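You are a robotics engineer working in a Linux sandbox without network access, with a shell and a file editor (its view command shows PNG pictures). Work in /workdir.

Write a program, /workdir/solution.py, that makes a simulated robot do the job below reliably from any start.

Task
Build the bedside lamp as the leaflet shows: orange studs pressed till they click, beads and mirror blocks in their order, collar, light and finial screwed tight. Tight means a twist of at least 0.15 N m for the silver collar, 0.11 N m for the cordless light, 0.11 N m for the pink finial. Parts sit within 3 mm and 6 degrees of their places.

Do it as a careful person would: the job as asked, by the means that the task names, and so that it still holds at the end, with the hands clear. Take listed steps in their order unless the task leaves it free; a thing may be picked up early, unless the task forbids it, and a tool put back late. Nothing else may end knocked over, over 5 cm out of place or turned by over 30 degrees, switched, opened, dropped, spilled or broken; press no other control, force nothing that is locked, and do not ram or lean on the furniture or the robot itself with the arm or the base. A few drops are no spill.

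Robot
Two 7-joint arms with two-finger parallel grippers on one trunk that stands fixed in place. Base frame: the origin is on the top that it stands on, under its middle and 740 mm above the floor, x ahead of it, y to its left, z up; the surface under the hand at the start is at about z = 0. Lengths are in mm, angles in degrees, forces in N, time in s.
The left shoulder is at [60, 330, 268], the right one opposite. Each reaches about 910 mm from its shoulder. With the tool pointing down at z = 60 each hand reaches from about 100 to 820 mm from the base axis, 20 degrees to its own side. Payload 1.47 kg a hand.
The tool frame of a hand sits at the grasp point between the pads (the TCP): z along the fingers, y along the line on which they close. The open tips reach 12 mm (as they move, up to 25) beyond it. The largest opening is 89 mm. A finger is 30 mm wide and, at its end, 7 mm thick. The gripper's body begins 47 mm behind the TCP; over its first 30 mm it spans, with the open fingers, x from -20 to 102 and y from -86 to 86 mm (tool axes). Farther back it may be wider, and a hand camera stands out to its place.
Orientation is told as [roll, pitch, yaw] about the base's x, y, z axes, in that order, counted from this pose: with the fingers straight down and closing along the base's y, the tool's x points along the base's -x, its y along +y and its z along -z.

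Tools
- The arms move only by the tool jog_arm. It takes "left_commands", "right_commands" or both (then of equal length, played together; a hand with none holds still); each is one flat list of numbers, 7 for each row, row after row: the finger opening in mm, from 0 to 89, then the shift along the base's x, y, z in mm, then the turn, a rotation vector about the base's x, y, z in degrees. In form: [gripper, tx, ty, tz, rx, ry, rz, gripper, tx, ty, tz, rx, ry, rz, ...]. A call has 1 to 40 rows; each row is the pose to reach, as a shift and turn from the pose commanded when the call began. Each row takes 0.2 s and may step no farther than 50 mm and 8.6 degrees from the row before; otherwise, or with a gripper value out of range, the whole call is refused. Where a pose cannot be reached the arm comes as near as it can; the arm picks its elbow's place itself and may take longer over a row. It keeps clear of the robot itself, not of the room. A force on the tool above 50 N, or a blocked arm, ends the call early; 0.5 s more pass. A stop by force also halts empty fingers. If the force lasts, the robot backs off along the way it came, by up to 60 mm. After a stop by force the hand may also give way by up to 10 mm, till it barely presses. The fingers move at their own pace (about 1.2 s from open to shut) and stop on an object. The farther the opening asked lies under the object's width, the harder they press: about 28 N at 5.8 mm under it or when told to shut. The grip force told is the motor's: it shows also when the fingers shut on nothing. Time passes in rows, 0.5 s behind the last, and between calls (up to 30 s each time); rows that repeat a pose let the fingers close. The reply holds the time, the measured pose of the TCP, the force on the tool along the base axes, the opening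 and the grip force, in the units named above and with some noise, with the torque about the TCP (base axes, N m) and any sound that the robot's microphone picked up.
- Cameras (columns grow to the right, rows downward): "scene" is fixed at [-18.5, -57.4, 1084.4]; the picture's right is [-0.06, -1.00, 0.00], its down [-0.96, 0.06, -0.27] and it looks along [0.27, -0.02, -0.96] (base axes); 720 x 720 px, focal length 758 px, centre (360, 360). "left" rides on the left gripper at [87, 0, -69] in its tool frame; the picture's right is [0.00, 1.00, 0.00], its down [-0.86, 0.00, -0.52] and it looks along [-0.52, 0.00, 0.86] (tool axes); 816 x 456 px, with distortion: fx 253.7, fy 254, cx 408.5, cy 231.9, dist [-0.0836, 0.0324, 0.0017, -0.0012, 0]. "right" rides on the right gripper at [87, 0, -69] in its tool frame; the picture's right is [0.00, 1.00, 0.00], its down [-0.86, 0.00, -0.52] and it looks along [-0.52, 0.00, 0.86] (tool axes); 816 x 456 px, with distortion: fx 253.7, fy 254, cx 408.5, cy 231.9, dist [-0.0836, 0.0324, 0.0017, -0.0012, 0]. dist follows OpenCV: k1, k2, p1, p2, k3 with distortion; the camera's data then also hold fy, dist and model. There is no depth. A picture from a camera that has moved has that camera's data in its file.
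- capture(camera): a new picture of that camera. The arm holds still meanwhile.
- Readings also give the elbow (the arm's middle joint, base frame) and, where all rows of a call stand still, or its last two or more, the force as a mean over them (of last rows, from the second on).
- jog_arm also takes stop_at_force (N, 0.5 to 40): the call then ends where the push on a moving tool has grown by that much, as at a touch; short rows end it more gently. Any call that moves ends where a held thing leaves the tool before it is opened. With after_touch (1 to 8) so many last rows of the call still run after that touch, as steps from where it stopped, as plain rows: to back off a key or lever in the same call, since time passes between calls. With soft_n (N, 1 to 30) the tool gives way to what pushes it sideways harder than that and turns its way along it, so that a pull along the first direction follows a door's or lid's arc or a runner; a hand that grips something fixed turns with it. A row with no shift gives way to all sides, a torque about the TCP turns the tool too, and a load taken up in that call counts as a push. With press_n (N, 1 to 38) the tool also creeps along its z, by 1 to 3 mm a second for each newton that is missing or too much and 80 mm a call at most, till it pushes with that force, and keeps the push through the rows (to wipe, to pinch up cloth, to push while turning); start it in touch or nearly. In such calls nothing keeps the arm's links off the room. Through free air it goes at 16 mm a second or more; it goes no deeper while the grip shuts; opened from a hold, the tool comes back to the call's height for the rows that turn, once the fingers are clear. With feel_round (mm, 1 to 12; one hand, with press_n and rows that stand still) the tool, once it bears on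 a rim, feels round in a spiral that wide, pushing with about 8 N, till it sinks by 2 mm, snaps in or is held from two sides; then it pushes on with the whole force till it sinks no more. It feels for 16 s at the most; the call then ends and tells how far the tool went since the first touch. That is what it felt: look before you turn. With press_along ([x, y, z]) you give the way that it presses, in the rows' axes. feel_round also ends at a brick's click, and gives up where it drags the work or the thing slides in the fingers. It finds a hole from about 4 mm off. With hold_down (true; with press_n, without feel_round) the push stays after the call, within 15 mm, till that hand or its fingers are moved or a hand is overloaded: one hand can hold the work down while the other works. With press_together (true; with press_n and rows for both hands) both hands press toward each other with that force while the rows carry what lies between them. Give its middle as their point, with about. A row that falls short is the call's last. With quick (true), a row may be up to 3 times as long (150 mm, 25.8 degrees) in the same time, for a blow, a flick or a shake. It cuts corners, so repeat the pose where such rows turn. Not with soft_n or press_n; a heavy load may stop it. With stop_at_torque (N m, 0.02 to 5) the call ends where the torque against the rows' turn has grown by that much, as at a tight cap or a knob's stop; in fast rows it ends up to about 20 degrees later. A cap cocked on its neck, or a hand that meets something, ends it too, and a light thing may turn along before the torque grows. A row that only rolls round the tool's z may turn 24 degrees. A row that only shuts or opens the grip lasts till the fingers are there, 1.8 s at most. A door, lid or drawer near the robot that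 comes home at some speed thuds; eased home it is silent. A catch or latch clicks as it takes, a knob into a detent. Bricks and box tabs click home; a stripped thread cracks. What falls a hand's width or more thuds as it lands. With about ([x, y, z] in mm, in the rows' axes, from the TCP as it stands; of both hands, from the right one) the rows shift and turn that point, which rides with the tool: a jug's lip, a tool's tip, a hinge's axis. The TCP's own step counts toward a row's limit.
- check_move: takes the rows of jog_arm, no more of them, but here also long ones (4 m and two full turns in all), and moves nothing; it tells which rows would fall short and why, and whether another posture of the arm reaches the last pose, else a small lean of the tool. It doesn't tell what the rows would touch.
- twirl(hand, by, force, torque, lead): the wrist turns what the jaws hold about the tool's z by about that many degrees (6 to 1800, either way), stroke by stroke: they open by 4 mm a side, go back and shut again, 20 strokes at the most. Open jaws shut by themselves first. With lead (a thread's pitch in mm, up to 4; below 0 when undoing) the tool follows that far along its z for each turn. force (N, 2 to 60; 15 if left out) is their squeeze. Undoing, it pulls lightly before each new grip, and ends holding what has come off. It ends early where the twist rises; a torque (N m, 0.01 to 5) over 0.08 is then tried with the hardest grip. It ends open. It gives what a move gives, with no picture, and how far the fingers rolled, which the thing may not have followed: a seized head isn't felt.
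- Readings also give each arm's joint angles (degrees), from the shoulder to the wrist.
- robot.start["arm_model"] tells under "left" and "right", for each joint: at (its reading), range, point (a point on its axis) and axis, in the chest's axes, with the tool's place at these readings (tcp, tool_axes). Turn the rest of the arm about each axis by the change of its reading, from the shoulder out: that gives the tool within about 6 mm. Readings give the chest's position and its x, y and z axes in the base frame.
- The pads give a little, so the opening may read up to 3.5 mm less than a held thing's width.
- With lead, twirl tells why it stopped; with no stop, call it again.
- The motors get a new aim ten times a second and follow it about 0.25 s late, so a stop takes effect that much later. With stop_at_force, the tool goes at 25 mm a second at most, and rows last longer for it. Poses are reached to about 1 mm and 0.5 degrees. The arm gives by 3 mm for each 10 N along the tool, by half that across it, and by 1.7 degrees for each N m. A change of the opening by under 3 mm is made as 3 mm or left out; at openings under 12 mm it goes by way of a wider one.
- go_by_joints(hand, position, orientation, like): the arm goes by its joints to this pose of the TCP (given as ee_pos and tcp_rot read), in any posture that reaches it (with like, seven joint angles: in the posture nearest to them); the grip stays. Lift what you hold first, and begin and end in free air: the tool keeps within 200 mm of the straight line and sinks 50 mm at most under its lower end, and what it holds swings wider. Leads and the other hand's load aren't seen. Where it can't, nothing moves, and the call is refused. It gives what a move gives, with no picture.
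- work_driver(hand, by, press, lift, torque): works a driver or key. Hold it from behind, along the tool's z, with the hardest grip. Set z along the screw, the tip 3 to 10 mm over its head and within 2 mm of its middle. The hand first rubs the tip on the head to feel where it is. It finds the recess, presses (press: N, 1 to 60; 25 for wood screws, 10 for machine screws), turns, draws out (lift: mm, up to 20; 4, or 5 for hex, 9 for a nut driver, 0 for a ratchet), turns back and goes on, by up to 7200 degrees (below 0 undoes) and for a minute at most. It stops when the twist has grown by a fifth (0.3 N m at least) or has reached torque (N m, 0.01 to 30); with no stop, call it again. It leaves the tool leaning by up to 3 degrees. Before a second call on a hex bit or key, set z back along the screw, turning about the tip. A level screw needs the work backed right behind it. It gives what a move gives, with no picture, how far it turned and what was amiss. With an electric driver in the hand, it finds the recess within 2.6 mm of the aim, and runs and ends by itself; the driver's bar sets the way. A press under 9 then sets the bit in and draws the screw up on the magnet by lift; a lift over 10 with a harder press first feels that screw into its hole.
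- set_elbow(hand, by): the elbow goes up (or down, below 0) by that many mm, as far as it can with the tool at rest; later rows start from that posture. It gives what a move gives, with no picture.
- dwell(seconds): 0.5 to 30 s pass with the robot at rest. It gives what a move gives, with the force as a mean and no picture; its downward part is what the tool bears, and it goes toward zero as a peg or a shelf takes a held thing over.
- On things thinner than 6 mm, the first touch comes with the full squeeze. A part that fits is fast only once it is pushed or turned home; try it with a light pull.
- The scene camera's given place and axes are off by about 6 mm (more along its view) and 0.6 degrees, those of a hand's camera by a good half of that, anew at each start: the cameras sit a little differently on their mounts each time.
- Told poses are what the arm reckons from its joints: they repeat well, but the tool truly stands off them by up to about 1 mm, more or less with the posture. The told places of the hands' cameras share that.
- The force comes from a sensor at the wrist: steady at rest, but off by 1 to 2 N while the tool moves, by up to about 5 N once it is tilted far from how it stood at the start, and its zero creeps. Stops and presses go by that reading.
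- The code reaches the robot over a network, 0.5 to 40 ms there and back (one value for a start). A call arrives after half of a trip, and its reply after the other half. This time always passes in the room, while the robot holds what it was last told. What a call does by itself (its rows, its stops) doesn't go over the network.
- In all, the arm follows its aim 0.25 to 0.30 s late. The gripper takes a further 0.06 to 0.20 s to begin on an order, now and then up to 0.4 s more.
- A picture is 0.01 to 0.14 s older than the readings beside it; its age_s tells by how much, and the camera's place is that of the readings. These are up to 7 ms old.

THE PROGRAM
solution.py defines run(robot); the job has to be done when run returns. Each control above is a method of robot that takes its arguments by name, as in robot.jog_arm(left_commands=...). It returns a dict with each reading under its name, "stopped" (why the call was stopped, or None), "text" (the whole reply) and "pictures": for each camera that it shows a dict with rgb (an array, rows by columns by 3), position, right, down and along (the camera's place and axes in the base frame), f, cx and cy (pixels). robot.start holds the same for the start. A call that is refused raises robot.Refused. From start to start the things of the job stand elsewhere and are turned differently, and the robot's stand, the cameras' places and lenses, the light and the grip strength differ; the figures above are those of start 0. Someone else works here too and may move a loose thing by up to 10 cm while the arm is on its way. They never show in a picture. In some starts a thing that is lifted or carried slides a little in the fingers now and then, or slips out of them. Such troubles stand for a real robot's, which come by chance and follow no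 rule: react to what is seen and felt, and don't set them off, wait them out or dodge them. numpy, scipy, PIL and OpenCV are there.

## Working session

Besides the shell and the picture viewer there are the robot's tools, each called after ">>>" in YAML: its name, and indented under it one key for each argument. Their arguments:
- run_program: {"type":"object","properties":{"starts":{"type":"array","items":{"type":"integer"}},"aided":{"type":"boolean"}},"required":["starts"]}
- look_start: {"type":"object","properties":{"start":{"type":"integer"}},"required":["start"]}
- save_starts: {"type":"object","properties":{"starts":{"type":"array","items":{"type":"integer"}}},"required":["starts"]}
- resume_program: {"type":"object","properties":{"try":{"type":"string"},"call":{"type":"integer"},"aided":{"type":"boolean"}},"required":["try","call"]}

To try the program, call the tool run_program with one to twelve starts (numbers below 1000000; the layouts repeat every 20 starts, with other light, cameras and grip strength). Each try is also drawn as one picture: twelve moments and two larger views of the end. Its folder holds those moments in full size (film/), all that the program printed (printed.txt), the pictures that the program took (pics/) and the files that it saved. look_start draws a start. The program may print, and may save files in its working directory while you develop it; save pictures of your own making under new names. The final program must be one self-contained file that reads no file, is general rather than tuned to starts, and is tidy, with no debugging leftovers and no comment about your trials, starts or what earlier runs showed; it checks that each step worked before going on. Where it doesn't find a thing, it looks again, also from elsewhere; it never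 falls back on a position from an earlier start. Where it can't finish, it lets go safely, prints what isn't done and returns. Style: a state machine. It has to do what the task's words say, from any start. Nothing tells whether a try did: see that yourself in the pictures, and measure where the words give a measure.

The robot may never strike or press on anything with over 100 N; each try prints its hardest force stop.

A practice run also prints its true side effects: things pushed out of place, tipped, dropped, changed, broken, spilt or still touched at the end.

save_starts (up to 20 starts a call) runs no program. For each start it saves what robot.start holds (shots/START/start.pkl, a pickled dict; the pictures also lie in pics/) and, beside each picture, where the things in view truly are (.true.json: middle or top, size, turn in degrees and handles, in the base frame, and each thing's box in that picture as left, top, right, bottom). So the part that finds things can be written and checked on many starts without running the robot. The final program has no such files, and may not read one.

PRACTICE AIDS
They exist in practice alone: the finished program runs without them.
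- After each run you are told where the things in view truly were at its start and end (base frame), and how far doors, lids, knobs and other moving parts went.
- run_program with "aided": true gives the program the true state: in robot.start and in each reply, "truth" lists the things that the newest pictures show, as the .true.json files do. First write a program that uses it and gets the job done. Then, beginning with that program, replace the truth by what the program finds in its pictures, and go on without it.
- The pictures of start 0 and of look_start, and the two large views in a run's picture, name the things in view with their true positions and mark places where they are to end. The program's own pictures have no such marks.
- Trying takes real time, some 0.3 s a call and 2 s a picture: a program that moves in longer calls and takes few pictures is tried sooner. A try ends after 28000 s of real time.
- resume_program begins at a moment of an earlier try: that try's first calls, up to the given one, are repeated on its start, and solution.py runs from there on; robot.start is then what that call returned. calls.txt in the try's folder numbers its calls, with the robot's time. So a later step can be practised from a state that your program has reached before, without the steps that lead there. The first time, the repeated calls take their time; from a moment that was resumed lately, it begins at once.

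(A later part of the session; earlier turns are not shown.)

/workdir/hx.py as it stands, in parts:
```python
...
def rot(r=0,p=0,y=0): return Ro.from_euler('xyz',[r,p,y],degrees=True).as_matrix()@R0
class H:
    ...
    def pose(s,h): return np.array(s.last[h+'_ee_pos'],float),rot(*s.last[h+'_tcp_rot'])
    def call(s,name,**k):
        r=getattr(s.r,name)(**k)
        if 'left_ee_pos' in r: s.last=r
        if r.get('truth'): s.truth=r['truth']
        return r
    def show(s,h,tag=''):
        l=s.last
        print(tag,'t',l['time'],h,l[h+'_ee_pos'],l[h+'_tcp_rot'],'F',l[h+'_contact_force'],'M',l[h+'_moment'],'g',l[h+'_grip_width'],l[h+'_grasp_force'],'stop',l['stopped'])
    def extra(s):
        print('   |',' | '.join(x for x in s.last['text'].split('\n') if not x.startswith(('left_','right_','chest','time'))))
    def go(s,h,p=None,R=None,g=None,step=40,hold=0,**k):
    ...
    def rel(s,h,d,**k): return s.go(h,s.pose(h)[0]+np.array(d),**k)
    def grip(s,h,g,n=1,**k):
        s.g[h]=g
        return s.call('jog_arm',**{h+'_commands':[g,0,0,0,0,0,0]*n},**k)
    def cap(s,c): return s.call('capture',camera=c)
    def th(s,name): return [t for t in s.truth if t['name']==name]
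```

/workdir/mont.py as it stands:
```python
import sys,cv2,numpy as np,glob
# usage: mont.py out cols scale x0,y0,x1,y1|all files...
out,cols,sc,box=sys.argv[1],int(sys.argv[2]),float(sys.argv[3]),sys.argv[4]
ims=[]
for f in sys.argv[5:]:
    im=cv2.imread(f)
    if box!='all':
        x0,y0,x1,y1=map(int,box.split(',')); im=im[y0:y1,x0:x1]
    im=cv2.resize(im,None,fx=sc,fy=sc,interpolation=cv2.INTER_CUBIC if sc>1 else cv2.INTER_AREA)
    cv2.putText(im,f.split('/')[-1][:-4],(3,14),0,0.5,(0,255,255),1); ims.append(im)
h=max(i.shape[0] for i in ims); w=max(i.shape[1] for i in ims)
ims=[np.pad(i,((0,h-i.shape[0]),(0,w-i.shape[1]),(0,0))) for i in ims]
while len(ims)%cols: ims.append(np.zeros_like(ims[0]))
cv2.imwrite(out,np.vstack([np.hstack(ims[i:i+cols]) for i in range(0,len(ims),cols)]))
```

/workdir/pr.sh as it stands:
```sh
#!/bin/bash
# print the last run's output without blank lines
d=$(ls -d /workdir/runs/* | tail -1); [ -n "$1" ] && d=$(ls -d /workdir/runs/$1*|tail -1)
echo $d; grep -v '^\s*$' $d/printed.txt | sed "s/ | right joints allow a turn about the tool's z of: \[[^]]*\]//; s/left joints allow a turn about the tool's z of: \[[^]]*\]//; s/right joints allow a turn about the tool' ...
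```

View /tmp/a.png

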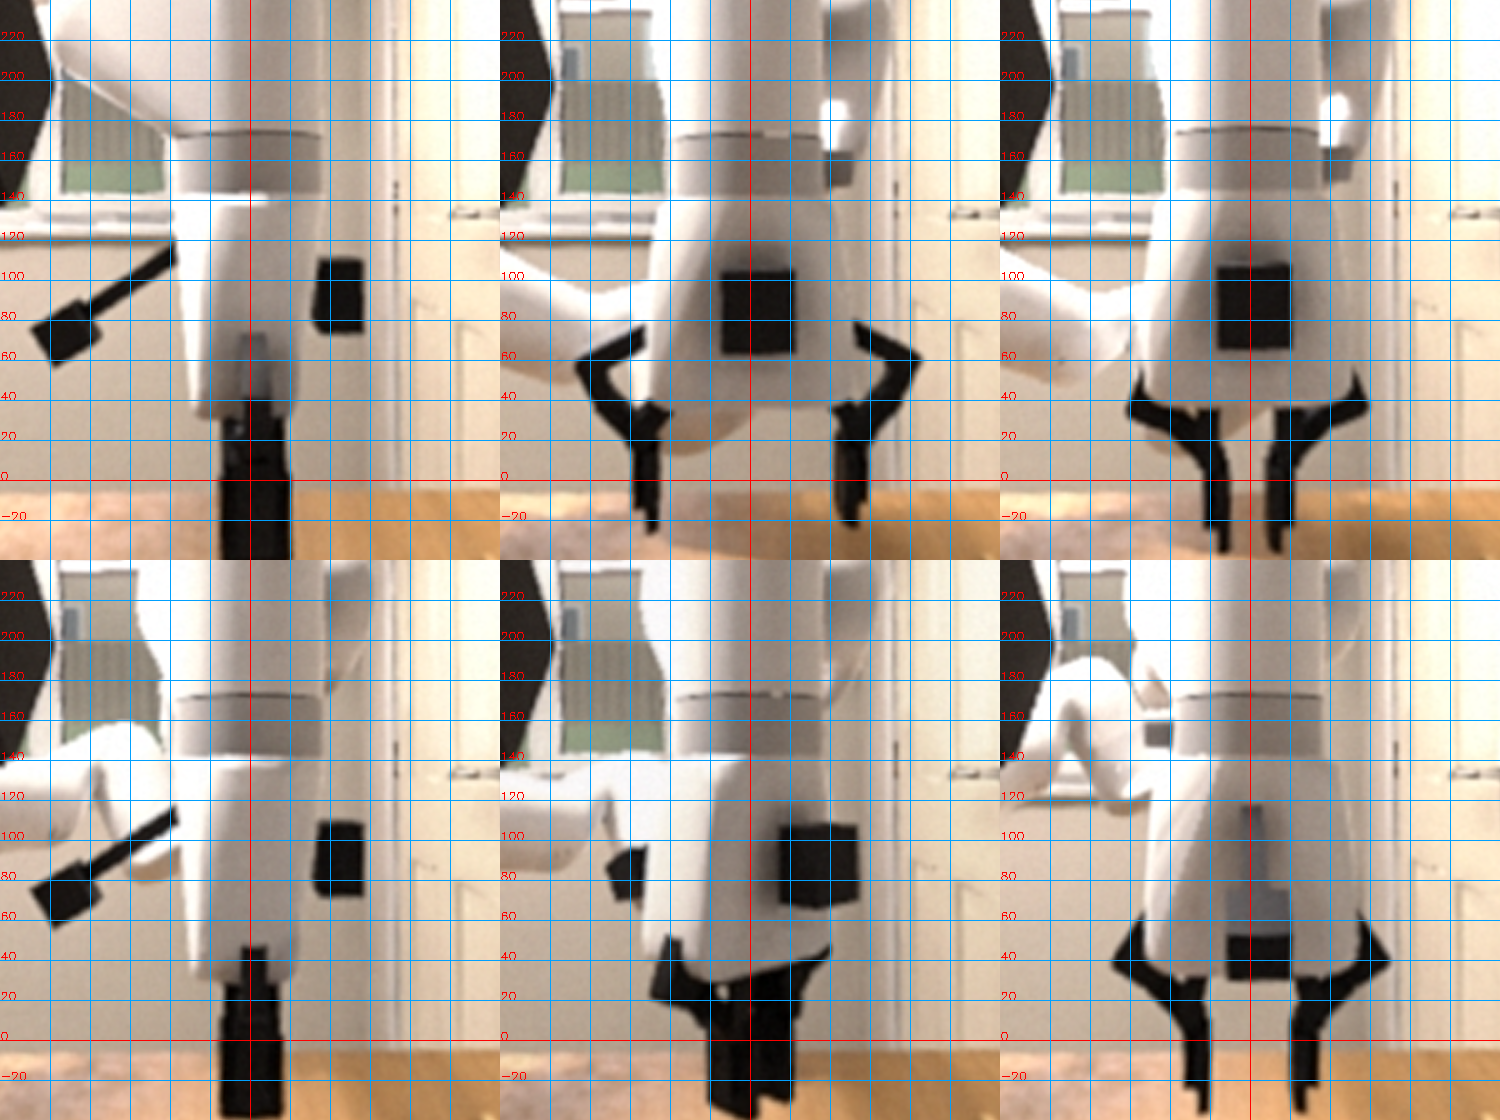

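```bash
cd /workdir
cat > solution.py <<'E'
import sys; sys.path.insert(0,'/workdir')
from hx import *
def run(robot):
    h=H(robot)
    def tr(name,near):
        t=min(h.th(name),key=lambda t:np.linalg.norm(np.array(t['centre'][:2])-near[:2])); print('    truth',name,t['centre'],t['yaw'],t['tilt'],t['foot_top_z'])
    def pick(a,p,yaw,w,zs=10,dz=26.5):
        R=rot(0,0,yaw)
        h.go(a,[p[0],p[1],230],R,g=w+20); h.go(a,[p[0],p[1],zs+60],R,hold=1); h.go(a,[p[0],p[1],zs+dz],R,hold=1,step=10); h.grip(a,w-8); h.show(a,'grip')
        h.go(a,[p[0],p[1],230],R)
    def exact(a,p,R,n=3):
        for i in range(n): h.go(a,p,R,hold=1); print('   err',np.round(h.pose(a)[0]-p,1),h.last[a+'_tcp_rot'])
    a='right'; B=np.array([392,-53.])
    h.go('left',[380,350,280])
    for sp,ang,yaw,off in (([282,-274],180,-33,0),([358,-184],-90,57,1.5),([296,23],90,-57,0),([173,20],0,-33,-1)):
        pick(a,sp,-30,18,10 if sp[0]>180 else 0,28)
        R=rot(0,0,yaw); q=B+50.9*np.array([np.cos(np.radians(ang)),np.sin(np.radians(ang))])+[off,0]
        h.go(a,[*q,230],R); exact(a,[*q,76],R); h.cap(a)
        h.rel(a,[0,0,-20],stop_at_force=4,step=2); h.show(a,'touch')
        h.grip(a,10,n=25,press_n=30); h.show(a,'press'); h.extra()
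        h.cap(a); tr('orange gem stud',q); tr('lamp base',q)
        h.grip(a,28); h.rel(a,[0,0,30]); h.cap(a); h.rel(a,[0,0,150]); tr('orange gem stud',q)
    h.go(a,[350,-300,280],rot()); a='left'
    for name,sp,yaw,w,off in (('black bead',[403,266],0,33,0),('mirror block',[324,130],0,28,1),('pink bead',[218,-6],0,33,2),('mirror block',[390,95],-3,28,3)):
        pick(a,sp,yaw,w); R=rot(0,0,-45); q=B+[off,0]
        h.go(a,[*q,230],R); exact(a,[*q,210],R,2); h.cap(a)
        h.rel(a,[0,0,-24],stop_at_force=3,step=2); h.show(a,'touch')
        if h.last['stopped']:
            h.grip(a,w-8,n=5,press_n=8,feel_round=4); h.show(a,'feel'); h.extra()
        h.rel(a,[0,0,-70],stop_at_force=5,step=5); h.show(a,'down'); h.cap(a); tr(name,q)
        h.rel(a,[0,0,4])
        h.grip(a,w+10,n=4); h.extra(); h.rel(a,[0,0,100]); h.cap(a); tr(name,q); tr('lamp base',q)
    print('\n'*2000)
E
```

```text
(no output)
```

>>> run_program:
  starts: [0]
  aided: true

```text
start 0: the program ran to its end; ended at 204 s after 137 calls; force stops 0; side effects: none; picture: runs/008_start0/film.png
truly, at the start (base frame, mm): lamp base middle [392.0, -53.0, 93.0], turned -45.0 degrees; black bead middle [271.0, 321.0, 17.0], turned -154.0 degrees; mirror block middle [439.0, 188.0, 24.0], turned -124.0 degrees; pink bead middle [218.0, -6.0, 17.0], turned 21.0 degrees; mirror block middle [324.0, 130.0, 24.0], turned 0.0 degrees; blue bead middle [183.0, -154.0, 13.0], turned -90.0 degrees; mirror block middle [390.0, 95.0, 24.0], turned 177.0 degrees; black bead middle [403.0, 266.0, 17.0], turned -40.0 degrees; lamp shade middle [391.0, -424.0, 51.0], turned -146.0 degrees; orange gem stud middle [282.0, -274.0, 19.0], turned 90.0 degrees; orange gem stud middle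 [173.0, 20.0, 9.0], turned 35.0 degrees; orange gem stud middle [296.0, 23.0, 19.0], turned -5.0 degrees; orange gem stud middle [358.0, -184.0, 19.0], turned -32.0 degrees; silver collar middle [217.0, -451.0, 22.0], turned 150.0 degrees; cordless light middle [472.0, -186.0, 31.0], turned 170.0 degrees; pink finial middle [369.0, 185.0, 21.0], turned -119.0 degrees
truly, at the end (base frame, mm): lamp base middle [393.0, -52.0, 93.0], turned -45.0 degrees; black bead middle [271.0, 321.0, 17.0], turned -154.0 degrees; mirror block middle [439.0, 188.0, 24.0], turned -124.0 degrees; pink bead middle [393.0, -52.0, 79.0], turned -13.0 degrees; mirror block middle [393.0, -52.0, 59.0], turned -43.0 degrees; blue bead middle [183.0, -154.0, 13.0], turned -90.0 degrees; mirror block middle [392.0, -52.0, 100.0], turned 137.0 degrees; black bead middle [392.0, -52.0, 38.0], turned -82.0 degrees; lamp shade middle [391.0, -424.0, 51.0], turned -146.0 degrees; orange gem stud middle [342.0, -52.0, 41.0], turned 79.0 degrees; orange gem stud middle [443.0, -52.0, 41.0], turned 35.0 degrees; orange gem stud middle [393.0, -1.0, 41.0], turned -35.0 degrees; orange gem stud middle [400.0, -91.0, 40.0], turned -35.0 degrees; silver collar middle [217.0, -451.0, 22.0], turned 150.0 degrees; cordless light middle [472.0, -178.0, 29.0], turned 91.0 degrees; pink finial middle [369.0, 185.0, 21.0], turned -119.0 degrees
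.5, -0.6, -44.9] F [-0.5, -0.4, 0.5] M [0.03, -0.02, 0.0] g 27.9 27.7 stop stopped in row 2 (left hand): the force on the tool changed by as much as was asked; the commanded pose now lies on the row's line, as far along as the tool got
    truth mirror block [394.0, -52.0, 179.0] 135.0 0 [165.0, 193.0]
   | left joints allow a turn about the tool's z of: [0.0, -350.0]
    truth mirror block [393.0, -52.0, 59.0] -43.0 0 [45.0, 73.0]
    truth lamp base [393.0, -52.0, 93.0] -45.0 0 [10.0, 177.0]
```

```bash
cd /workdir; sed -i 's/| cut -c1/| sed "s\/; the commanded pose[^|]*\/\/g; s\/the force on the tool changed by as much as was asked\/FORCE\/; s\/| stops so far[^|]*\/\/; s\/\\.0\\b\/\/g" | cut -c1/' pr.sh; ./pr.sh
```

```text
/workdir/runs/008_start0
grip t 8.7 right [282.2, -273.8, 37.6] [0.2, -0.1, -29.6] F [0.3, -0.4, -0.1] M [0.06, 0.05, 0] g 17.2 19.7 stop None
   err [ 1.  -1.8 -0.3] [-0.1, 0, -33.2]
   err [-0.4  0.8  0. ] [-0.1, 0, -32.7]
   err [-0.3  0.7 -0.1] [-0.1, 0, -33.2]
touch t 18 right [341.6, -53.3, 61.4] [-0.1, 0, -33.2] F [0.4, -1.1, 0.7] M [0.01, 0.01, 0] g 16.8 18.6 stop stopped in row 10 (right hand): FORCE
press t 23.6 right [342, -52.7, 57.2] [0, 0, -33.4] F [-10.8, -13.9, 33.5] M [0.24, -0.07, 0] g 16.4 18.5 stop None
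  
    truth orange gem stud [341, -52, 41] 79 0 [32, 50]
    truth lamp base [392, -53, 93] -45 0 [10, 177]
    truth orange gem stud [341, -52, 41] 79 0 [32, 50]
grip t 33.9 right [358.3, -183.7, 37.8] [0, -0.3, -30.5] F [-0.1, -0.4, 0.1] M [0.05, -0.01, 0] g 18.1 19.5 stop None
   err [-0.7  0.4 -0.2] [0, 0.2, 57.1]
   err [ 0.8 -1.   0. ] [0.1, 0.2, 57]
   err [-0.6 -0.1 -0.3] [-0.1, -0.5, 57.1]
touch t 43.5 right [393.1, -103, 68.1] [-0.1, -0.5, 57] F [0.1, -0.3, 0.2] M [0.02, 0.01, 0] g 18.1 19.5 stop stopped in row 6 (right hand): FORCE
press t 49.1 right [394.6, -99, 56.3] [0.1, -0.4, 57.2] F [-3.3, -2, 28] M [-0.24, 0.6, -0.08] g 17.2 17.9 stop None
  
    truth orange gem stud [397, -98, 46] 41 41 [32, 60]
    truth lamp base [392, -53, 93] -45 0 [10, 177]
    truth orange gem stud [400, -91, 40] -35 90 [29, 52]
grip t 60.5 right [295.6, 23.3, 37.9] [0.1, -0.3, -30] F [0.3, 0, -0.1] M [0.01, 0.03, 0] g 16.8 19.9 stop None
   err [-0.4  0.  -0.7] [0.1, -0.3, -57.2]
   err [-0.1  0.   0.7] [-0.3, 0, -56.6]
   err [ 0.3  0.3 -0.3] [0.4, 0.1, -57.1]
touch t 69.7 right [392.3, -1.8, 59.6] [0.4, 0.1, -57.1] F [-0.3, -0.1, 0.6] M [-0.01, -0.04, 0.01] g 16.4 19.5 stop stopped in row 10 (right hand): FORCE
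press t 75.2 right [392.5, -1.2, 57.5] [0.1, 0, -57.2] F [-10.9, -8.1, 28.7] M [-0.4, 0.13, -0.02] g 16.4 19.3 stop None
   | heard: snap
    truth orange gem stud [393, -1, 41] -35 0 [32, 50]
    truth lamp base [393, -52, 93] -45 0 [10, 177]
    truth orange gem stud [393, -1, 41] -35 0 [32, 50]
grip t 85.9 right [177.6, 27.9, 34.7] [1.5, -0.2, -30.1] F [7, 3.8, 14.5] M [0.26, -0.36, 0.01] g 16.4 19.6 stop None
   err [ 0.1  0.5 -0.9] [0.2, -0.1, -32.7]
   err [ 0.  -0.7  0.1] [-0.2, -0.4, -33.2]
   err [0.1 0.5 0.2] [0, 0.3, -33.2]
touch t 95.2 right [442.3, -52.3, 66.8] [0.1, 0.1, -33.2] F [1.4, -0.4, 0.7] M [0.02, 0, 0] g 16.4 19.6 stop stopped in row 7 (right hand): FORCE
press t 100.7 right [442.9, -52.2, 55.9] [0, -0.1, -33.2] F [-3.1, -9.6, 26.5] M [-0.28, 0.99, -0.05] g 16.4 20.2 stop None
  
    truth orange gem stud [444, -52, 41] 34 0 [32, 50]
    truth lamp base [393, -52, 93] -45 0 [10, 177]
    truth orange gem stud [443, -52, 41] 35 0 [32, 50]
grip t 113.9 left [403.2, 266.2, 36.6] [0.1, 0, 0] F [0.4, 0, 0] M [0.03, 0.05, 0.01] g 32.8 27.3 stop None
   err [-0.1  0.2 -0.1] [-0.1, 0, -45.4]
   err [-0.1 -0.9 -0.3] [0.3, 0.4, -44.8]
touch t 123.5 left [392.1, -53.8, 185.8] [0.3, 0.4, -44.8] F [0.6, -0.1, 0] M [0.02, 0.09, 0] g 32.8 27.1 stop None
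down t 126.7 left [392, -53.6, 129.5] [0.3, 0.3, -44.8] F [-0.4, 0.8, 1] M [-0.02, 0.01, 0] g 32.8 27.5 stop stopped in row 13 (left hand): FORCE
    truth black bead [393, -53, 110] -84 0 [103, 117]
    truth black bead [392, -52, 39] -82 0 [32, 45]
    truth lamp base [393, -52, 93] -45 0 [10, 177]
grip t 137.2 left [323.9, 129.9, 37.2] [0.3, -0.1, -0.1] F [0.3, -0.2, -0.1] M [0.04, 0.06, 0] g 27.9 27.9 stop None
   err [-0.4  0.5  0.5] [-0.3, 0.1, -45]
   err [ 0.8 -0.6  0.3] [-0.2, 0.1, -45]
touch t 144.9 left [393.1, -53.2, 194.6] [0.4, 0.1, -45] F [0, -0.2, 0.6] M [0.05, 0.01, 0] g 27.9 28.1 stop stopped in row 10 (left hand): FORCE
feel t 153.7 left [391.9, -53.1, 129.3] [0.4, -0.7, -44.9] F [0.2, -0.3, 0.3] M [0.03, 0.03, 0] g 27.9 26.8 stop stopped in row 5 (left hand): it sank and bears again, or is held from two sides
   |  | the left tool went since the first touch: [-1.1, 0.4, -64.9] | stopped in row 5 (left hand): it sank and bears again, or is held from two sides
down t 154.7 left [391.9, -53, 129.3] [0.4, -0.7, -44.9] F [-0.6, 0.8, 0.9] M [0.01, 0, 0] g 27.9 27.6 stop stopped in row 2 (left hand): FORCE
    truth mirror block [393, -52, 114] -45 1 [100, 128]
    truth mirror block [393, -52, 59] -43 0 [45, 73]
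    truth lamp base [393, -52, 93] -45 0 [10, 177]
grip t 165.2 left [218.8, -6.1, 36.7] [-0.2, 0.2, 0] F [0.2, -0.4, 0] M [0.06, 0.03, 0] g 30.9 23.7 stop None
   err [-0.8 -0.2  0.4] [-0.1, 0.2, -44.9]
   err [ 0.1 -0.2  0.3] [-0.1, 0.2, -44.9]
touch t 172.5 left [394.1, -53.7, 202.4] [-0.2, 0.2, -44.9] F [-1.1, -1, 0.1] M [-0.02, 0.01, 0] g 30.9 24.2 stop stopped in row 6 (left hand): FORCE
feel t 175.2 left [393.9, -53.9, 191.2] [-0.1, 0.1, -45.3] F [-0.7, -0.9, 0.8] M [0, 0, 0] g 30.9 23.3 stop stopped in row 5 (left hand): it sank and bears again, or is held from two sides
   |  | the left tool went since the first touch: [-0.3, -0.1, -11.3] | stopped in row 5 (left hand): it sank and bears again, or is held from two sides
down t 176.2 left [393.8, -53.9, 191.2] [0, 0.1, -45.3] F [-0.6, -0.3, 0.8] M [0.05, 0.02, -0.01] g 30.9 23.5 stop stopped in row 2 (left hand): FORCE
    truth pink bead [393, -52, 171] -24 0 [165, 178]
   |  | heard: thud
    truth pink bead [393, -53, 80] -13 0 [73, 86]
    truth lamp base [393, -52, 93] -45 0 [10, 177]
grip t 186.9 left [390.1, 95.4, 36.9] [0.1, 0, -3] F [-0.1, 0, 0.2] M [0, -0.02, 0] g 27.9 26.9 stop None
   err [ 0.9  0.3 -0.1] [-0.2, 0.1, -45.2]
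   err [-0.4 -0.8  0.2] [0.2, -0.3, -44.7]
touch t 193.9 left [394.9, -53.5, 203.4] [0.2, -0.3, -44.7] F [-0.1, 0.1, 0.5] M [0.01, 0, 0] g 27.9 27.4 stop stopped in row 6 (left hand): FORCE
feel t 198.8 left [393, -52.6, 191.4] [-0.5, -0.6, -44.9] F [-0.7, -0.5, 0.7] M [0.05, 0.01, 0] g 27.9 26.8 stop stopped in row 5 (left hand): it sank and bears again, or is held from two sides
   |  | the left tool went since the first touch: [-2.5, 1.5, -12.1] | stopped in row 5 (left hand): it sank and bears again, or is held from two sides
down t 199.8 left [393.2, -52.9, 191.4] [-0.5, -0.6, -44.9] F [-0.5, -0.4, 0.5] M [0.03, -0.02, 0] g 27.9 27.7 stop stopped in row 2 (left hand): FORCE
    truth mirror block [394, -52, 179] 135 0 [165, 193]
    truth mirror block [393, -52, 59] -43 0 [45, 73]
    truth lamp base [393, -52, 93] -45 0 [10, 177]
```

```bash
cd /workdir
tail -2 runs/008_start0/calls.txt; cat >> hx.py <<'E'
    def tr(s,name,near=(392,-53,200)):
        t=min(s.th(name),key=lambda t:np.linalg.norm(np.array(t['centre'][:len(near)])-near)); print('    truth',name,t['centre'],t['yaw'],t['tilt'],t['foot_top_z']); return t
    def pick(s,a,p,yaw,w,zs=10,dz=26.5,top=230,g=0):
        R=rot(0,0,yaw)
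        s.go(a,[p[0],p[1],top],R,g=min(89,w+20)); s.go(a,[p[0],p[1],zs+dz+35],R,hold=1); s.go(a,[p[0],p[1],zs+dz],R,hold=1,step=10); s.grip(a,g); s.show(a,'grip')
        s.go(a,[p[0],p[1],top],R)
    def exact(s,a,p,R,n=2):
        for i in range(n): s.go(a,p,R,hold=1)
E
sed -i "s/        if r.get('truth'): s.truth=r\['truth'\]/        if r.get('truth'): s.truth=r['truth']\n        if 'heard' in r: print('  HEARD',r['heard'],'in',name)/" hx.py
cat > solution.py <<'E'
import sys; sys.path.insert(0,'/workdir')
from hx import *
def run(robot):
    h=H(robot); a='left'; B=np.array([393,-52.])
    for i in range(3): h.call('jog_arm',left_commands=[38,0,0,0,0,0,0]); print('zero',h.last['left_ee_pos'],h.last['left_tcp_rot'])
    for i in range(6): h.call('jog_arm',left_commands=[38,0.2,0,0,0,0,0]); print('+.2',h.last['left_ee_pos'],h.last['left_tcp_rot'])
    for i in range(4): h.call('jog_arm',left_commands=[38,-0.5,0,0,0,0,0]); print('-.5',h.last['left_ee_pos'],h.last['left_tcp_rot'])
    for i in range(4): h.call('jog_arm',left_commands=[38,0,0,-3,0,0,0]); print('z-3',h.last['left_ee_pos'],h.last['left_tcp_rot'])
    def thread(name,a,w):
        R=rot(0,0,-45)
        h.go(a,[*B,230],R); h.exact(a,[*B,210],R); h.cap(a)
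        h.rel(a,[0,0,-24],stop_at_force=3,step=2); h.show(a,'touch')
        if h.last['stopped']:
            h.grip(a,0,n=5,press_n=8,feel_round=4); h.show(a,'feel')
        else:
            h.grip(a,0,n=15,press_n=5,soft_n=1); h.show(a,'soft')
        h.cap(a); h.tr(name); h.grip(a,w+10,n=4); h.rel(a,[0,0,60]); h.cap(a); h.tr(name); h.tr('lamp base')
    h.go(a,[380,300,280],rot()); a='right'
    R=rot(0,-28,0); ax=-R[:,2]; c=np.array([183,-154,13.5])+ax*20
    h.go(a,c+ax*150,R,g=55); h.go(a,c+ax*40,R,hold=1); h.cap(a); h.go(a,c,R,step=10,hold=1); h.show(a,'at'); h.grip(a,0); h.show(a,'grip'); h.go(a,c+[0,0,230],R); h.go(a,[300,-100,240],rot()); h.cap(a); h.tr('blue bead')
    thread('blue bead',a,33)
    h.go(a,[350,-300,280],rot()); a='left'
    h.pick(a,[439,188],-34,28); thread('mirror block',a,28)
    h.pick(a,[271,321],0,33); thread('black bead',a,33)
    h.go(a,[380,300,280],rot()); a='right'
    h.pick(a,[217,-451],0,29); h.cap(a); h.tr('silver collar')
    R=rot(0,0,-45); h.go(a,[*B,240],R); h.exact(a,[*B,212],R); h.cap(a)
    h.rel(a,[0,0,-24],stop_at_force=3,step=2); h.show(a,'touch'); h.cap(a); h.tr('silver collar')
    h.grip(a,0,n=5,press_n=8,feel_round=3); h.show(a,'feel'); h.extra(); h.cap(a); h.tr('silver collar')
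    for i in range(3):
        h.call('twirl',hand=a,by=720,force=25,torque=0.2,lead=2); h.show(a,'twirl'); h.extra(); h.cap(a); h.tr('silver collar'); h.tr('lamp base'); h.tr('mirror block'); h.tr('black bead')
    print('\n'*2000)
E
```

```text
136 204.3 s jog_arm
137 204.3 s capture
```

>>> resume_program:
  try: "008_start0"
  call: 137
  aided: true

```text
start 0: the program ran to its end; ended at 409 s after 88 calls; force stops 0; side effects: none; picture: runs/009_start0/film.png
truly, at the start (base frame, mm): lamp base middle [392.0, -53.0, 93.0], turned -45.0 degrees; black bead middle [271.0, 321.0, 17.0], turned -154.0 degrees; mirror block middle [439.0, 188.0, 24.0], turned -124.0 degrees; pink bead middle [218.0, -6.0, 17.0], turned 21.0 degrees; mirror block middle [324.0, 130.0, 24.0], turned 0.0 degrees; blue bead middle [183.0, -154.0, 13.0], turned -90.0 degrees; mirror block middle [390.0, 95.0, 24.0], turned 177.0 degrees; black bead middle [403.0, 266.0, 17.0], turned -40.0 degrees; lamp shade middle [391.0, -424.0, 51.0], turned -146.0 degrees; orange gem stud middle [282.0, -274.0, 19.0], turned 90.0 degrees; orange gem stud middle [173.0, 20.0, 9.0], turned 35.0 degrees; orange gem stud middle [296.0, 23.0, 19.0], turned -5.0 degrees; orange gem stud middle [358.0, -184.0, 19.0], turned -32.0 degrees; silver collar middle [217.0, -451.0, 22.0], turned 150.0 degrees; cordless light middle [472.0, -186.0, 31.0], turned 170.0 degrees; pink finial middle [369.0, 185.0, 21.0], turned -119.0 degrees
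truly, at the end (base frame, mm): lamp base middle [393.0, -52.0, 93.0], turned -45.0 degrees; black bead middle [392.0, -52.0, 161.0], turned 159.0 degrees; mirror block middle [392.0, -53.0, 141.0], turned -135.0 degrees; pink bead middle [392.0, -52.0, 79.0], turned -13.0 degrees; mirror block middle [393.0, -52.0, 59.0], turned -43.0 degrees; blue bead middle [393.0, -53.0, 120.0], turned -135.0 degrees; mirror block middle [392.0, -52.0, 100.0], turned 137.0 degrees; black bead middle [392.0, -52.0, 38.0], turned -82.0 degrees; lamp shade middle [391.0, -424.0, 51.0], turned -146.0 degrees; orange gem stud middle [342.0, -52.0, 41.0], turned 79.0 degrees; orange gem stud middle [443.0, -52.0, 41.0], turned 35.0 degrees; orange gem stud middle [393.0, -1.0, 41.0], turned -35.0 degrees; orange gem stud middle [400.0, -91.0, 40.0], turned -35.0 degrees; silver collar middle [393.0, -52.0, 180.0], turned 84.0 degrees; cordless light middle [472.0, -178.0, 29.0], turned 91.0 degrees; pink finial middle [369.0, 185.0, 21.0], turned -119.0 degrees
193.4] [0.9, 0.4, 152.5] F [0.0, -0.6, -0.7] M [0.07, 0.0, 0.0] g 41.2 0.2 stop the twist at the wrist rose to the torque asked for
   | fingers rolled: 0.0 | strokes: 2 | stopped: the twist at the wrist rose to the torque asked for
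    truth silver collar [393.0, -52.0, 180.0] 84.0 0 [168.0, 192.0]
    truth lamp base [393.0, -52.0, 93.0] -45.0 0 [10.0, 177.0]
    truth mirror block [392.0, -53.0, 141.0] -135.0 0 [127.0, 155.0]
    truth black bead [392.0, -52.0, 161.0] 159.0 0 [155.0, 168.0]
```

```bash
cd /workdir; ./pr.sh
```

```text
/workdir/runs/009_start0
zero [393.2, -52.9, 295.4] [-0.5, -0.7, -44.9]
zero [393.2, -53, 295.3] [-0.5, -0.7, -44.9]
zero [393.2, -52.9, 295.3] [-0.5, -0.7, -44.9]
+.2 [393.2, -53, 295.3] [-0.5, -0.7, -44.9]
+.2 [393.2, -52.9, 295.3] [-0.5, -0.7, -44.9]
+.2 [394.2, -53.2, 295.2] [-0.5, -0.6, -44.9]
+.2 [394.1, -53.2, 295.3] [-0.5, -0.7, -44.9]
+.2 [394.1, -53.2, 295.3] [-0.5, -0.7, -44.9]
+.2 [394.1, -53.2, 295.3] [-0.5, -0.7, -44.9]
-.5 [394.1, -53.2, 295.3] [-0.5, -0.7, -44.9]
-.5 [393.1, -53.1, 295.3] [-0.5, -0.7, -44.9]
-.5 [393.2, -53, 295.3] [-0.5, -0.7, -44.9]
-.5 [392, -53, 295.2] [-0.5, -0.7, -44.9]
z-3 [392.5, -53.1, 291.8] [-0.5, -0.7, -44.9]
z-3 [392.1, -53.1, 288.7] [-0.5, -0.6, -44.9]
z-3 [391.9, -53.2, 286.4] [-0.5, -0.6, -44.9]
z-3 [392.2, -53.4, 283.1] [-0.5, -0.6, -44.9]
at t 226.9 right [174, -154.6, 30.6] [-0.2, -27.9, -0.1] F [-0.4, -0.3, -0.1] M [0.03, -0.08, 0.02] g 55.2 0.1 stop None
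grip t 228.3 right [173.7, -154.4, 30.6] [0.1, -27.9, -0.2] F [-0.5, -0.1, 0] M [0.01, -0.07, 0.01] g 32.8 27.3 stop None
    truth blue bead [298, -100, 222] -90 1 [215, 229]
touch t 236.7 right [393.5, -52.3, 200.6] [-0.3, 0, -45.2] F [0.2, -0.7, 0.5] M [0.02, 0.05, -0.01] g 32.8 28.3 stop stopped in row 7 (right hand): FORCE
feel t 239.7 right [392.9, -53, 189] [0.1, 0.1, -45.3] F [0, -0.2, 0.2] M [-0.02, -0.01, 0] g 32.8 27.9 stop stopped in row 5 (right hand): it sank and bears again, or is held from two sides
    truth blue bead [392, -52, 171] -135 1 [165, 178]
    truth blue bead [393, -52, 120] -135 0 [114, 127]
    truth lamp base [393, -52, 93] -45 0 [10, 177]
grip t 250.5 left [439, 188.2, 36.3] [0, 0.1, -34] F [0.4, -0.7, 0] M [0.07, 0.08, -0.01] g 27.9 27.9 stop None
touch t 258.9 left [392.8, -52.7, 192] [-0.4, 0.2, -45.2] F [-0.9, -1, -0.9] M [0.03, 0.02, 0] g 27.9 27.9 stop stopped in row 11 (left hand): FORCE
feel t 265.2 left [391.5, -53.3, 153.2] [0.4, 0.4, -44.7] F [0.1, -0.1, 0.5] M [0.01, -0.02, 0.01] g 27.9 28.1 stop stopped in row 5 (left hand): it sank and bears again, or is held from two sides
    truth mirror block [393, -53, 141] -135 0 [127, 155]
    truth mirror block [393, -52, 141] -135 0 [127, 155]
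    truth lamp base [393, -52, 93] -45 0 [10, 177]
grip t 275 left [271.1, 320.7, 36.6] [-0.1, 0, -0.3] F [-0.1, -0.2, -0.2] M [0.01, 0.01, -0.01] g 31.3 28.1 stop None
touch t 283.9 left [392.9, -52.6, 192] [-0.1, 0, -45.1] F [-0.3, -1, 0] M [0, -0.01, 0.01] g 30.9 27.3 stop stopped in row 11 (left hand): FORCE
feel t 288.2 left [392.1, -54, 181.7] [0.5, 0.3, -45] F [0.2, 0.4, 0.8] M [-0.02, 0.02, 0] g 30.4 28 stop stopped in row 5 (left hand): it sank and bears again, or is held from two sides
    truth black bead [392, -53, 161] 159 0 [155, 168]
    truth black bead [392, -53, 161] 159 0 [155, 168]
    truth lamp base [393, -52, 93] -45 0 [10, 177]
grip t 299.8 right [217.1, -450.8, 36.4] [0.4, 0, -0.1] F [0.2, -0.5, -0.2] M [0.05, 0.01, 0] g 27.5 27.9 stop None
    truth silver collar [218, -452, 217] 152 0 [205, 229]
touch t 309.6 right [393.3, -51.7, 202.9] [-0.1, -0.4, -44.9] F [-0.2, -0.5, 0.2] M [0.03, 0, 0] g 26.9 27.8 stop stopped in row 7 (right hand): FORCE
    truth silver collar [395, -53, 189] 113 1 [176, 201]
feel t 314.6 right [391.3, -51.4, 197.7] [0.2, -0.6, -45] F [0.2, -0.6, 0.9] M [0.11, 0.03, 0] g 26.9 28.3 stop stopped in row 5 (right hand): it sank and bears again, or is held from two sides
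   | the right tool went since the first touch: [-2.2, 0.1, -5.2] | stopped in row 5 (right hand): it sank and bears again, or is held from two sides
    truth silver collar [393, -52, 184] 113 0 [172, 196]
twirl t 357.8 right [393, -52.8, 195.1] [0.9, 1.2, 134.3] F [0.2, -0.5, -0.2] M [0.08, 0.01, -0.01] g 41.2 0 stop None
   | fingers rolled: 720 | strokes: 5
    truth silver collar [393, -52, 181] 111 0 [169, 193]
    truth lamp base [393, -52, 93] -45 0 [10, 177]
    truth mirror block [392, -52, 141] -134 0 [127, 155]
    truth black bead [392, -52, 161] 159 0 [155, 168]
twirl t 396.5 right [393, -52.4, 193.4] [1.5, 0.4, 152.9] F [-0.2, -0.2, -0.5] M [0.01, -0.04, 0] g 41.2 0.1 stop the twist at the wrist rose to the torque asked for
   | fingers rolled: 391 | strokes: 4 | stopped: the twist at the wrist rose to the torque asked for
    truth silver collar [393, -52, 180] 85 0 [168, 192]
    truth lamp base [393, -52, 93] -45 0 [10, 177]
    truth mirror block [392, -52, 141] -135 0 [127, 155]
    truth black bead [392, -52, 161] 159 0 [155, 168]
twirl t 409 right [393.2, -52.6, 193.4] [0.9, 0.4, 152.5] F [0, -0.6, -0.7] M [0.07, 0, 0] g 41.2 0.2 stop the twist at the wrist rose to the torque asked for
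   | fingers rolled: 0 | strokes: 2 | stopped: the twist at the wrist rose to the torque asked for
    truth silver collar [393, -52, 180] 84 0 [168, 192]
    truth lamp base [393, -52, 93] -45 0 [10, 177]
    truth mirror block [392, -53, 141] -135 0 [127, 155]
    truth black bead [392, -52, 161] 159 0 [155, 168]
```

```bash
cd /workdir
tail -1 runs/009_start0/calls.txt
cat > solution.py <<'E'
import sys; sys.path.insert(0,'/workdir')
from hx import *
def run(robot):
    h=H(robot); a='right'; B=np.array([393,-52.])
    h.go(a,[393,-52,280],g=60); h.go(a,[380,-200,280],rot(0,0,60)); h.go(a,[380,-200,280],rot()); h.cap(a)
    # close looks at the shade's hub
    for R,p in ((rot(0,0,0),[420,-424,112]),(rot(0,-20,-30),[391+20,-424-12,122]),(rot(0,-20,-90),[391,-424-25,122])):
        h.go(a,[p[0],p[1],200],R,g=89); h.go(a,p,R,hold=1); h.cap(a); h.rel(a,[0,0,80])
    h.go(a,[400,-200,200],rot(0,0,-10))
    R=rot(0,-20,-10); ax=-R[:,2]; u=np.array([np.cos(np.radians(170)),np.sin(np.radians(170)),0]); c=np.array([472,-178,31.])
    p=c+ax*8
    h.go(a,p+ax*60,R,g=70,hold=1); h.cap(a); h.go(a,p,R,step=10,hold=1); h.show(a,'at'); h.grip(a,0); h.show(a,'grip'); h.cap(a); h.tr('cordless light')
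    h.go(a,p+[-60,0,130],R)
    T=Ro.from_rotvec(np.cross(u,[0,0,1])*np.pi/2).as_matrix()
    off=T@(p-c); R2=T@R
    for yaw in (0,-45,-90,-135,-180,45,90):
        Z=Ro.from_euler('z',yaw,degrees=True).as_matrix(); p0,Rc=h.pose(a)
        print(yaw,np.round(Z@R2[:,2],2),robot.check_move(right_commands=[0,*(np.array([330,-250,60])-p0),*Ro.from_matrix(Z@R2@Rc.T).as_rotvec(degrees=True)])['text'])
    Z=Ro.from_euler('z',-90,degrees=True).as_matrix(); R2=Z@R2; off=Z@off
    q=np.array([300,-170,10+36.5])+off
    h.go(a,q+[0,0,130],R2); h.show(a,'over'); h.go(a,q+[0,0,10],R2,hold=1); h.cap(a); h.tr('cordless light'); h.rel(a,[0,0,-20],stop_at_force=3,step=2); h.show(a,'down')
    h.grip(a,70); h.go(a,h.pose(a)[0]-R2[:,2]*50); h.cap(a); h.cap('scene'); t=h.tr('cordless light'); h.rel(a,[0,0,120])
    h.go(a,[300,-170,230],rot())
    h.pick(a,t['centre'],0,42,dz=58,top=290); h.cap(a); h.tr('cordless light')
    R=rot(0,0,-45); h.go(a,[*B,290],R); h.exact(a,[*B,260],R); h.cap(a)
    h.rel(a,[0,0,-24],stop_at_force=3,step=2); h.show(a,'touch'); h.cap(a); h.tr('cordless light')
    h.grip(a,0,n=5,press_n=8,feel_round=3); h.show(a,'feel'); h.extra(); h.cap(a); h.tr('cordless light')
    for i in range(3):
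        h.call('twirl',hand=a,by=900,force=25,torque=0.16,lead=1.5); h.show(a,'twirl'); h.extra(); h.cap(a); h.tr('cordless light'); h.tr('lamp base'); h.tr('silver collar')
        if h.last['stopped']: break
    h.rel(a,[0,0,80]); h.cap(a)
    print('\n'*2000)
E
```

```text
225 409.0 s capture
```

>>> resume_program:
  try: "009_start0"
  call: 225
  aided: true

```text
start 0: the program ran to its end; ended at 479 s after 58 calls; force stops 0; side effects: none; picture: runs/010_start0/film.png
truly, at the start (base frame, mm): lamp base middle [392.0, -53.0, 93.0], turned -45.0 degrees; black bead middle [271.0, 321.0, 17.0], turned -154.0 degrees; mirror block middle [439.0, 188.0, 24.0], turned -124.0 degrees; pink bead middle [218.0, -6.0, 17.0], turned 21.0 degrees; mirror block middle [324.0, 130.0, 24.0], turned 0.0 degrees; blue bead middle [183.0, -154.0, 13.0], turned -90.0 degrees; mirror block middle [390.0, 95.0, 24.0], turned 177.0 degrees; black bead middle [403.0, 266.0, 17.0], turned -40.0 degrees; lamp shade middle [391.0, -424.0, 51.0], turned -146.0 degrees; orange gem stud middle [282.0, -274.0, 19.0], turned 90.0 degrees; orange gem stud middle [173.0, 20.0, 9.0], turned 35.0 degrees; orange gem stud middle [296.0, 23.0, 19.0], turned -5.0 degrees; orange gem stud middle [358.0, -184.0, 19.0], turned -32.0 degrees; silver collar middle [217.0, -451.0, 22.0], turned 150.0 degrees; cordless light middle [472.0, -186.0, 31.0], turned 170.0 degrees; pink finial middle [369.0, 185.0, 21.0], turned -119.0 degrees
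truly, at the end (base frame, mm): lamp base middle [393.0, -52.0, 93.0], turned -45.0 degrees; black bead middle [392.0, -52.0, 161.0], turned 158.0 degrees; mirror block middle [392.0, -52.0, 141.0], turned -135.0 degrees; pink bead middle [392.0, -52.0, 79.0], turned -13.0 degrees; mirror block middle [393.0, -52.0, 59.0], turned -43.0 degrees; blue bead middle [392.0, -52.0, 120.0], turned -135.0 degrees; mirror block middle [392.0, -52.0, 100.0], turned 136.0 degrees; black bead middle [392.0, -52.0, 38.0], turned -83.0 degrees; lamp shade middle [391.0, -424.0, 51.0], turned -146.0 degrees; orange gem stud middle [342.0, -52.0, 41.0], turned 79.0 degrees; orange gem stud middle [443.0, -52.0, 41.0], turned 34.0 degrees; orange gem stud middle [393.0, -1.0, 41.0], turned -35.0 degrees; orange gem stud middle [400.0, -91.0, 40.0], turned -35.0 degrees; silver collar middle [393.0, -52.0, 180.0], turned 85.0 degrees; cordless light middle [400.0, -168.0, 29.0], turned 90.0 degrees; pink finial middle [369.0, 185.0, 21.0], turned -119.0 degrees
uth cordless light [400.0, -168.0, 29.0] 90.0 90 [2.0, 57.0]
twirl t 477.7 right [395.6, -137.5, 83.9] [0.1, 0.0, -11.9] F [-0.1, -0.3, -0.9] M [0.04, -0.01, 0.01] g 0.0 19.8 stop the jaws are shut, and hold nothing
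   | fingers rolled: 0.0 | strokes: 0 | stopped: the jaws are shut, and hold nothing
    truth cordless light [400.0, -168.0, 29.0] 90.0 90 [2.0, 57.0]
    truth lamp base [393.0, -52.0, 93.0] -45.0 0 [10.0, 177.0]
    truth silver collar [393.0, -52.0, 180.0] 85.0 0 [168.0, 192.0]
```

```bash
cd /workdir; ./pr.sh; d=$(ls -d runs/*|tail -1); F=$(ls $d/pics/*right.png | grep -v /000_); echo $F | wc -w; python3 mont.py /tmp/b.png 4 1.6 290,120,530,350 $F
```

```text
/workdir/runs/010_start0
at t 436.6 right [469.3, -177.3, 37.9] [-0.2, -20.3, -9.7] F [-0.1, -0.3, -0.3] M [0.03, -0.04, 0.01] g 69.9 0 stop None
grip t 438.1 right [469.4, -178.4, 39] [0, -20.2, -10] F [-1.2, -1.7, 2.6] M [-0.1, 0.03, 0.02] g 38.4 27.4 stop None
    truth cordless light [472, -177, 29] 80 90 [2, 57]
0 [-0.93  0.16 -0.34] every row is in reach
-45 [-0.54  0.77 -0.34] every row is in reach
-90 [ 0.16  0.93 -0.34] right hand would fall short: row 1 (row 1: the arm would meet the robot's body; short by 123 mm and 97 degrees; another posture of the arm reaches the last pose)
-135 [ 0.77  0.54 -0.34] right hand would fall short: row 1 (row 1: the arm would meet the robot's body; short by 136 mm and 133 degrees; no clear posture reaches the last pose from here; it does with the tool turned by [4, 3, 14] degrees about the base axes)
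-180 [ 0.93 -0.16 -0.34] right hand would fall short: row 1 (row 1: the arm would meet the robot's body; short by 69 mm and 82 degrees; another posture of the arm reaches the last pose)
45 [-0.77 -0.54 -0.34] every row is in reach
90 [-0.16 -0.93 -0.34] every row is in reach
over t 440.9 right [396.6, -176.5, 168.6] [7.6, -11.5, -19.9] F [0.1, -0.3, -1.3] M [0.04, -0.02, 0] g 38.4 27.6 stop None
    truth cordless light [398, -174, 159] 43 81 [129, 190]
down t 444.2 right [396.1, -175.9, 148.8] [7.6, -11.4, -19.9] F [-0.8, -0.3, -1.1] M [0.05, -0.11, 0.01] g 38.4 28.5 stop None
    truth cordless light [397, -170, 29] 72 90 [2, 57]
grip t 456.4 right [399.3, -171.1, 74.7] [0.3, -0.3, -0.1] F [-1, -3.9, 13.7] M [-0.04, 0.09, -0.02] g 0 22.2 stop None
    truth cordless light [400, -168, 29] 90 90 [2, 57]
touch t 463.1 right [395.3, -137.9, 163.4] [0.1, 0, -11.9] F [-0.1, -0.5, -0.5] M [0.07, -0.03, 0.01] g 0 20.4 stop None
    truth cordless light [400, -168, 29] 90 90 [2, 57]
feel t 475.6 right [395.6, -137.5, 83.9] [0.1, 0, -11.9] F [0, -0.2, -0.8] M [0.03, 0, 0] g 0 20.1 stop None
  
    truth cordless light [400, -168, 29] 90 90 [2, 57]
twirl t 477.7 right [395.6, -137.5, 83.9] [0.1, 0, -11.9] F [-0.1, -0.3, -0.9] M [0.04, -0.01, 0.01] g 0 19.8 stop the jaws are shut, and hold nothing
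   | fingers rolled: 0 | strokes: 0 | stopped: the jaws are shut, and hold nothing
    truth cordless light [400, -168, 29] 90 90 [2, 57]
    truth lamp base [393, -52, 93] -45 0 [10, 177]
    truth silver collar [393, -52, 180] 85 0 [168, 192]
15
```

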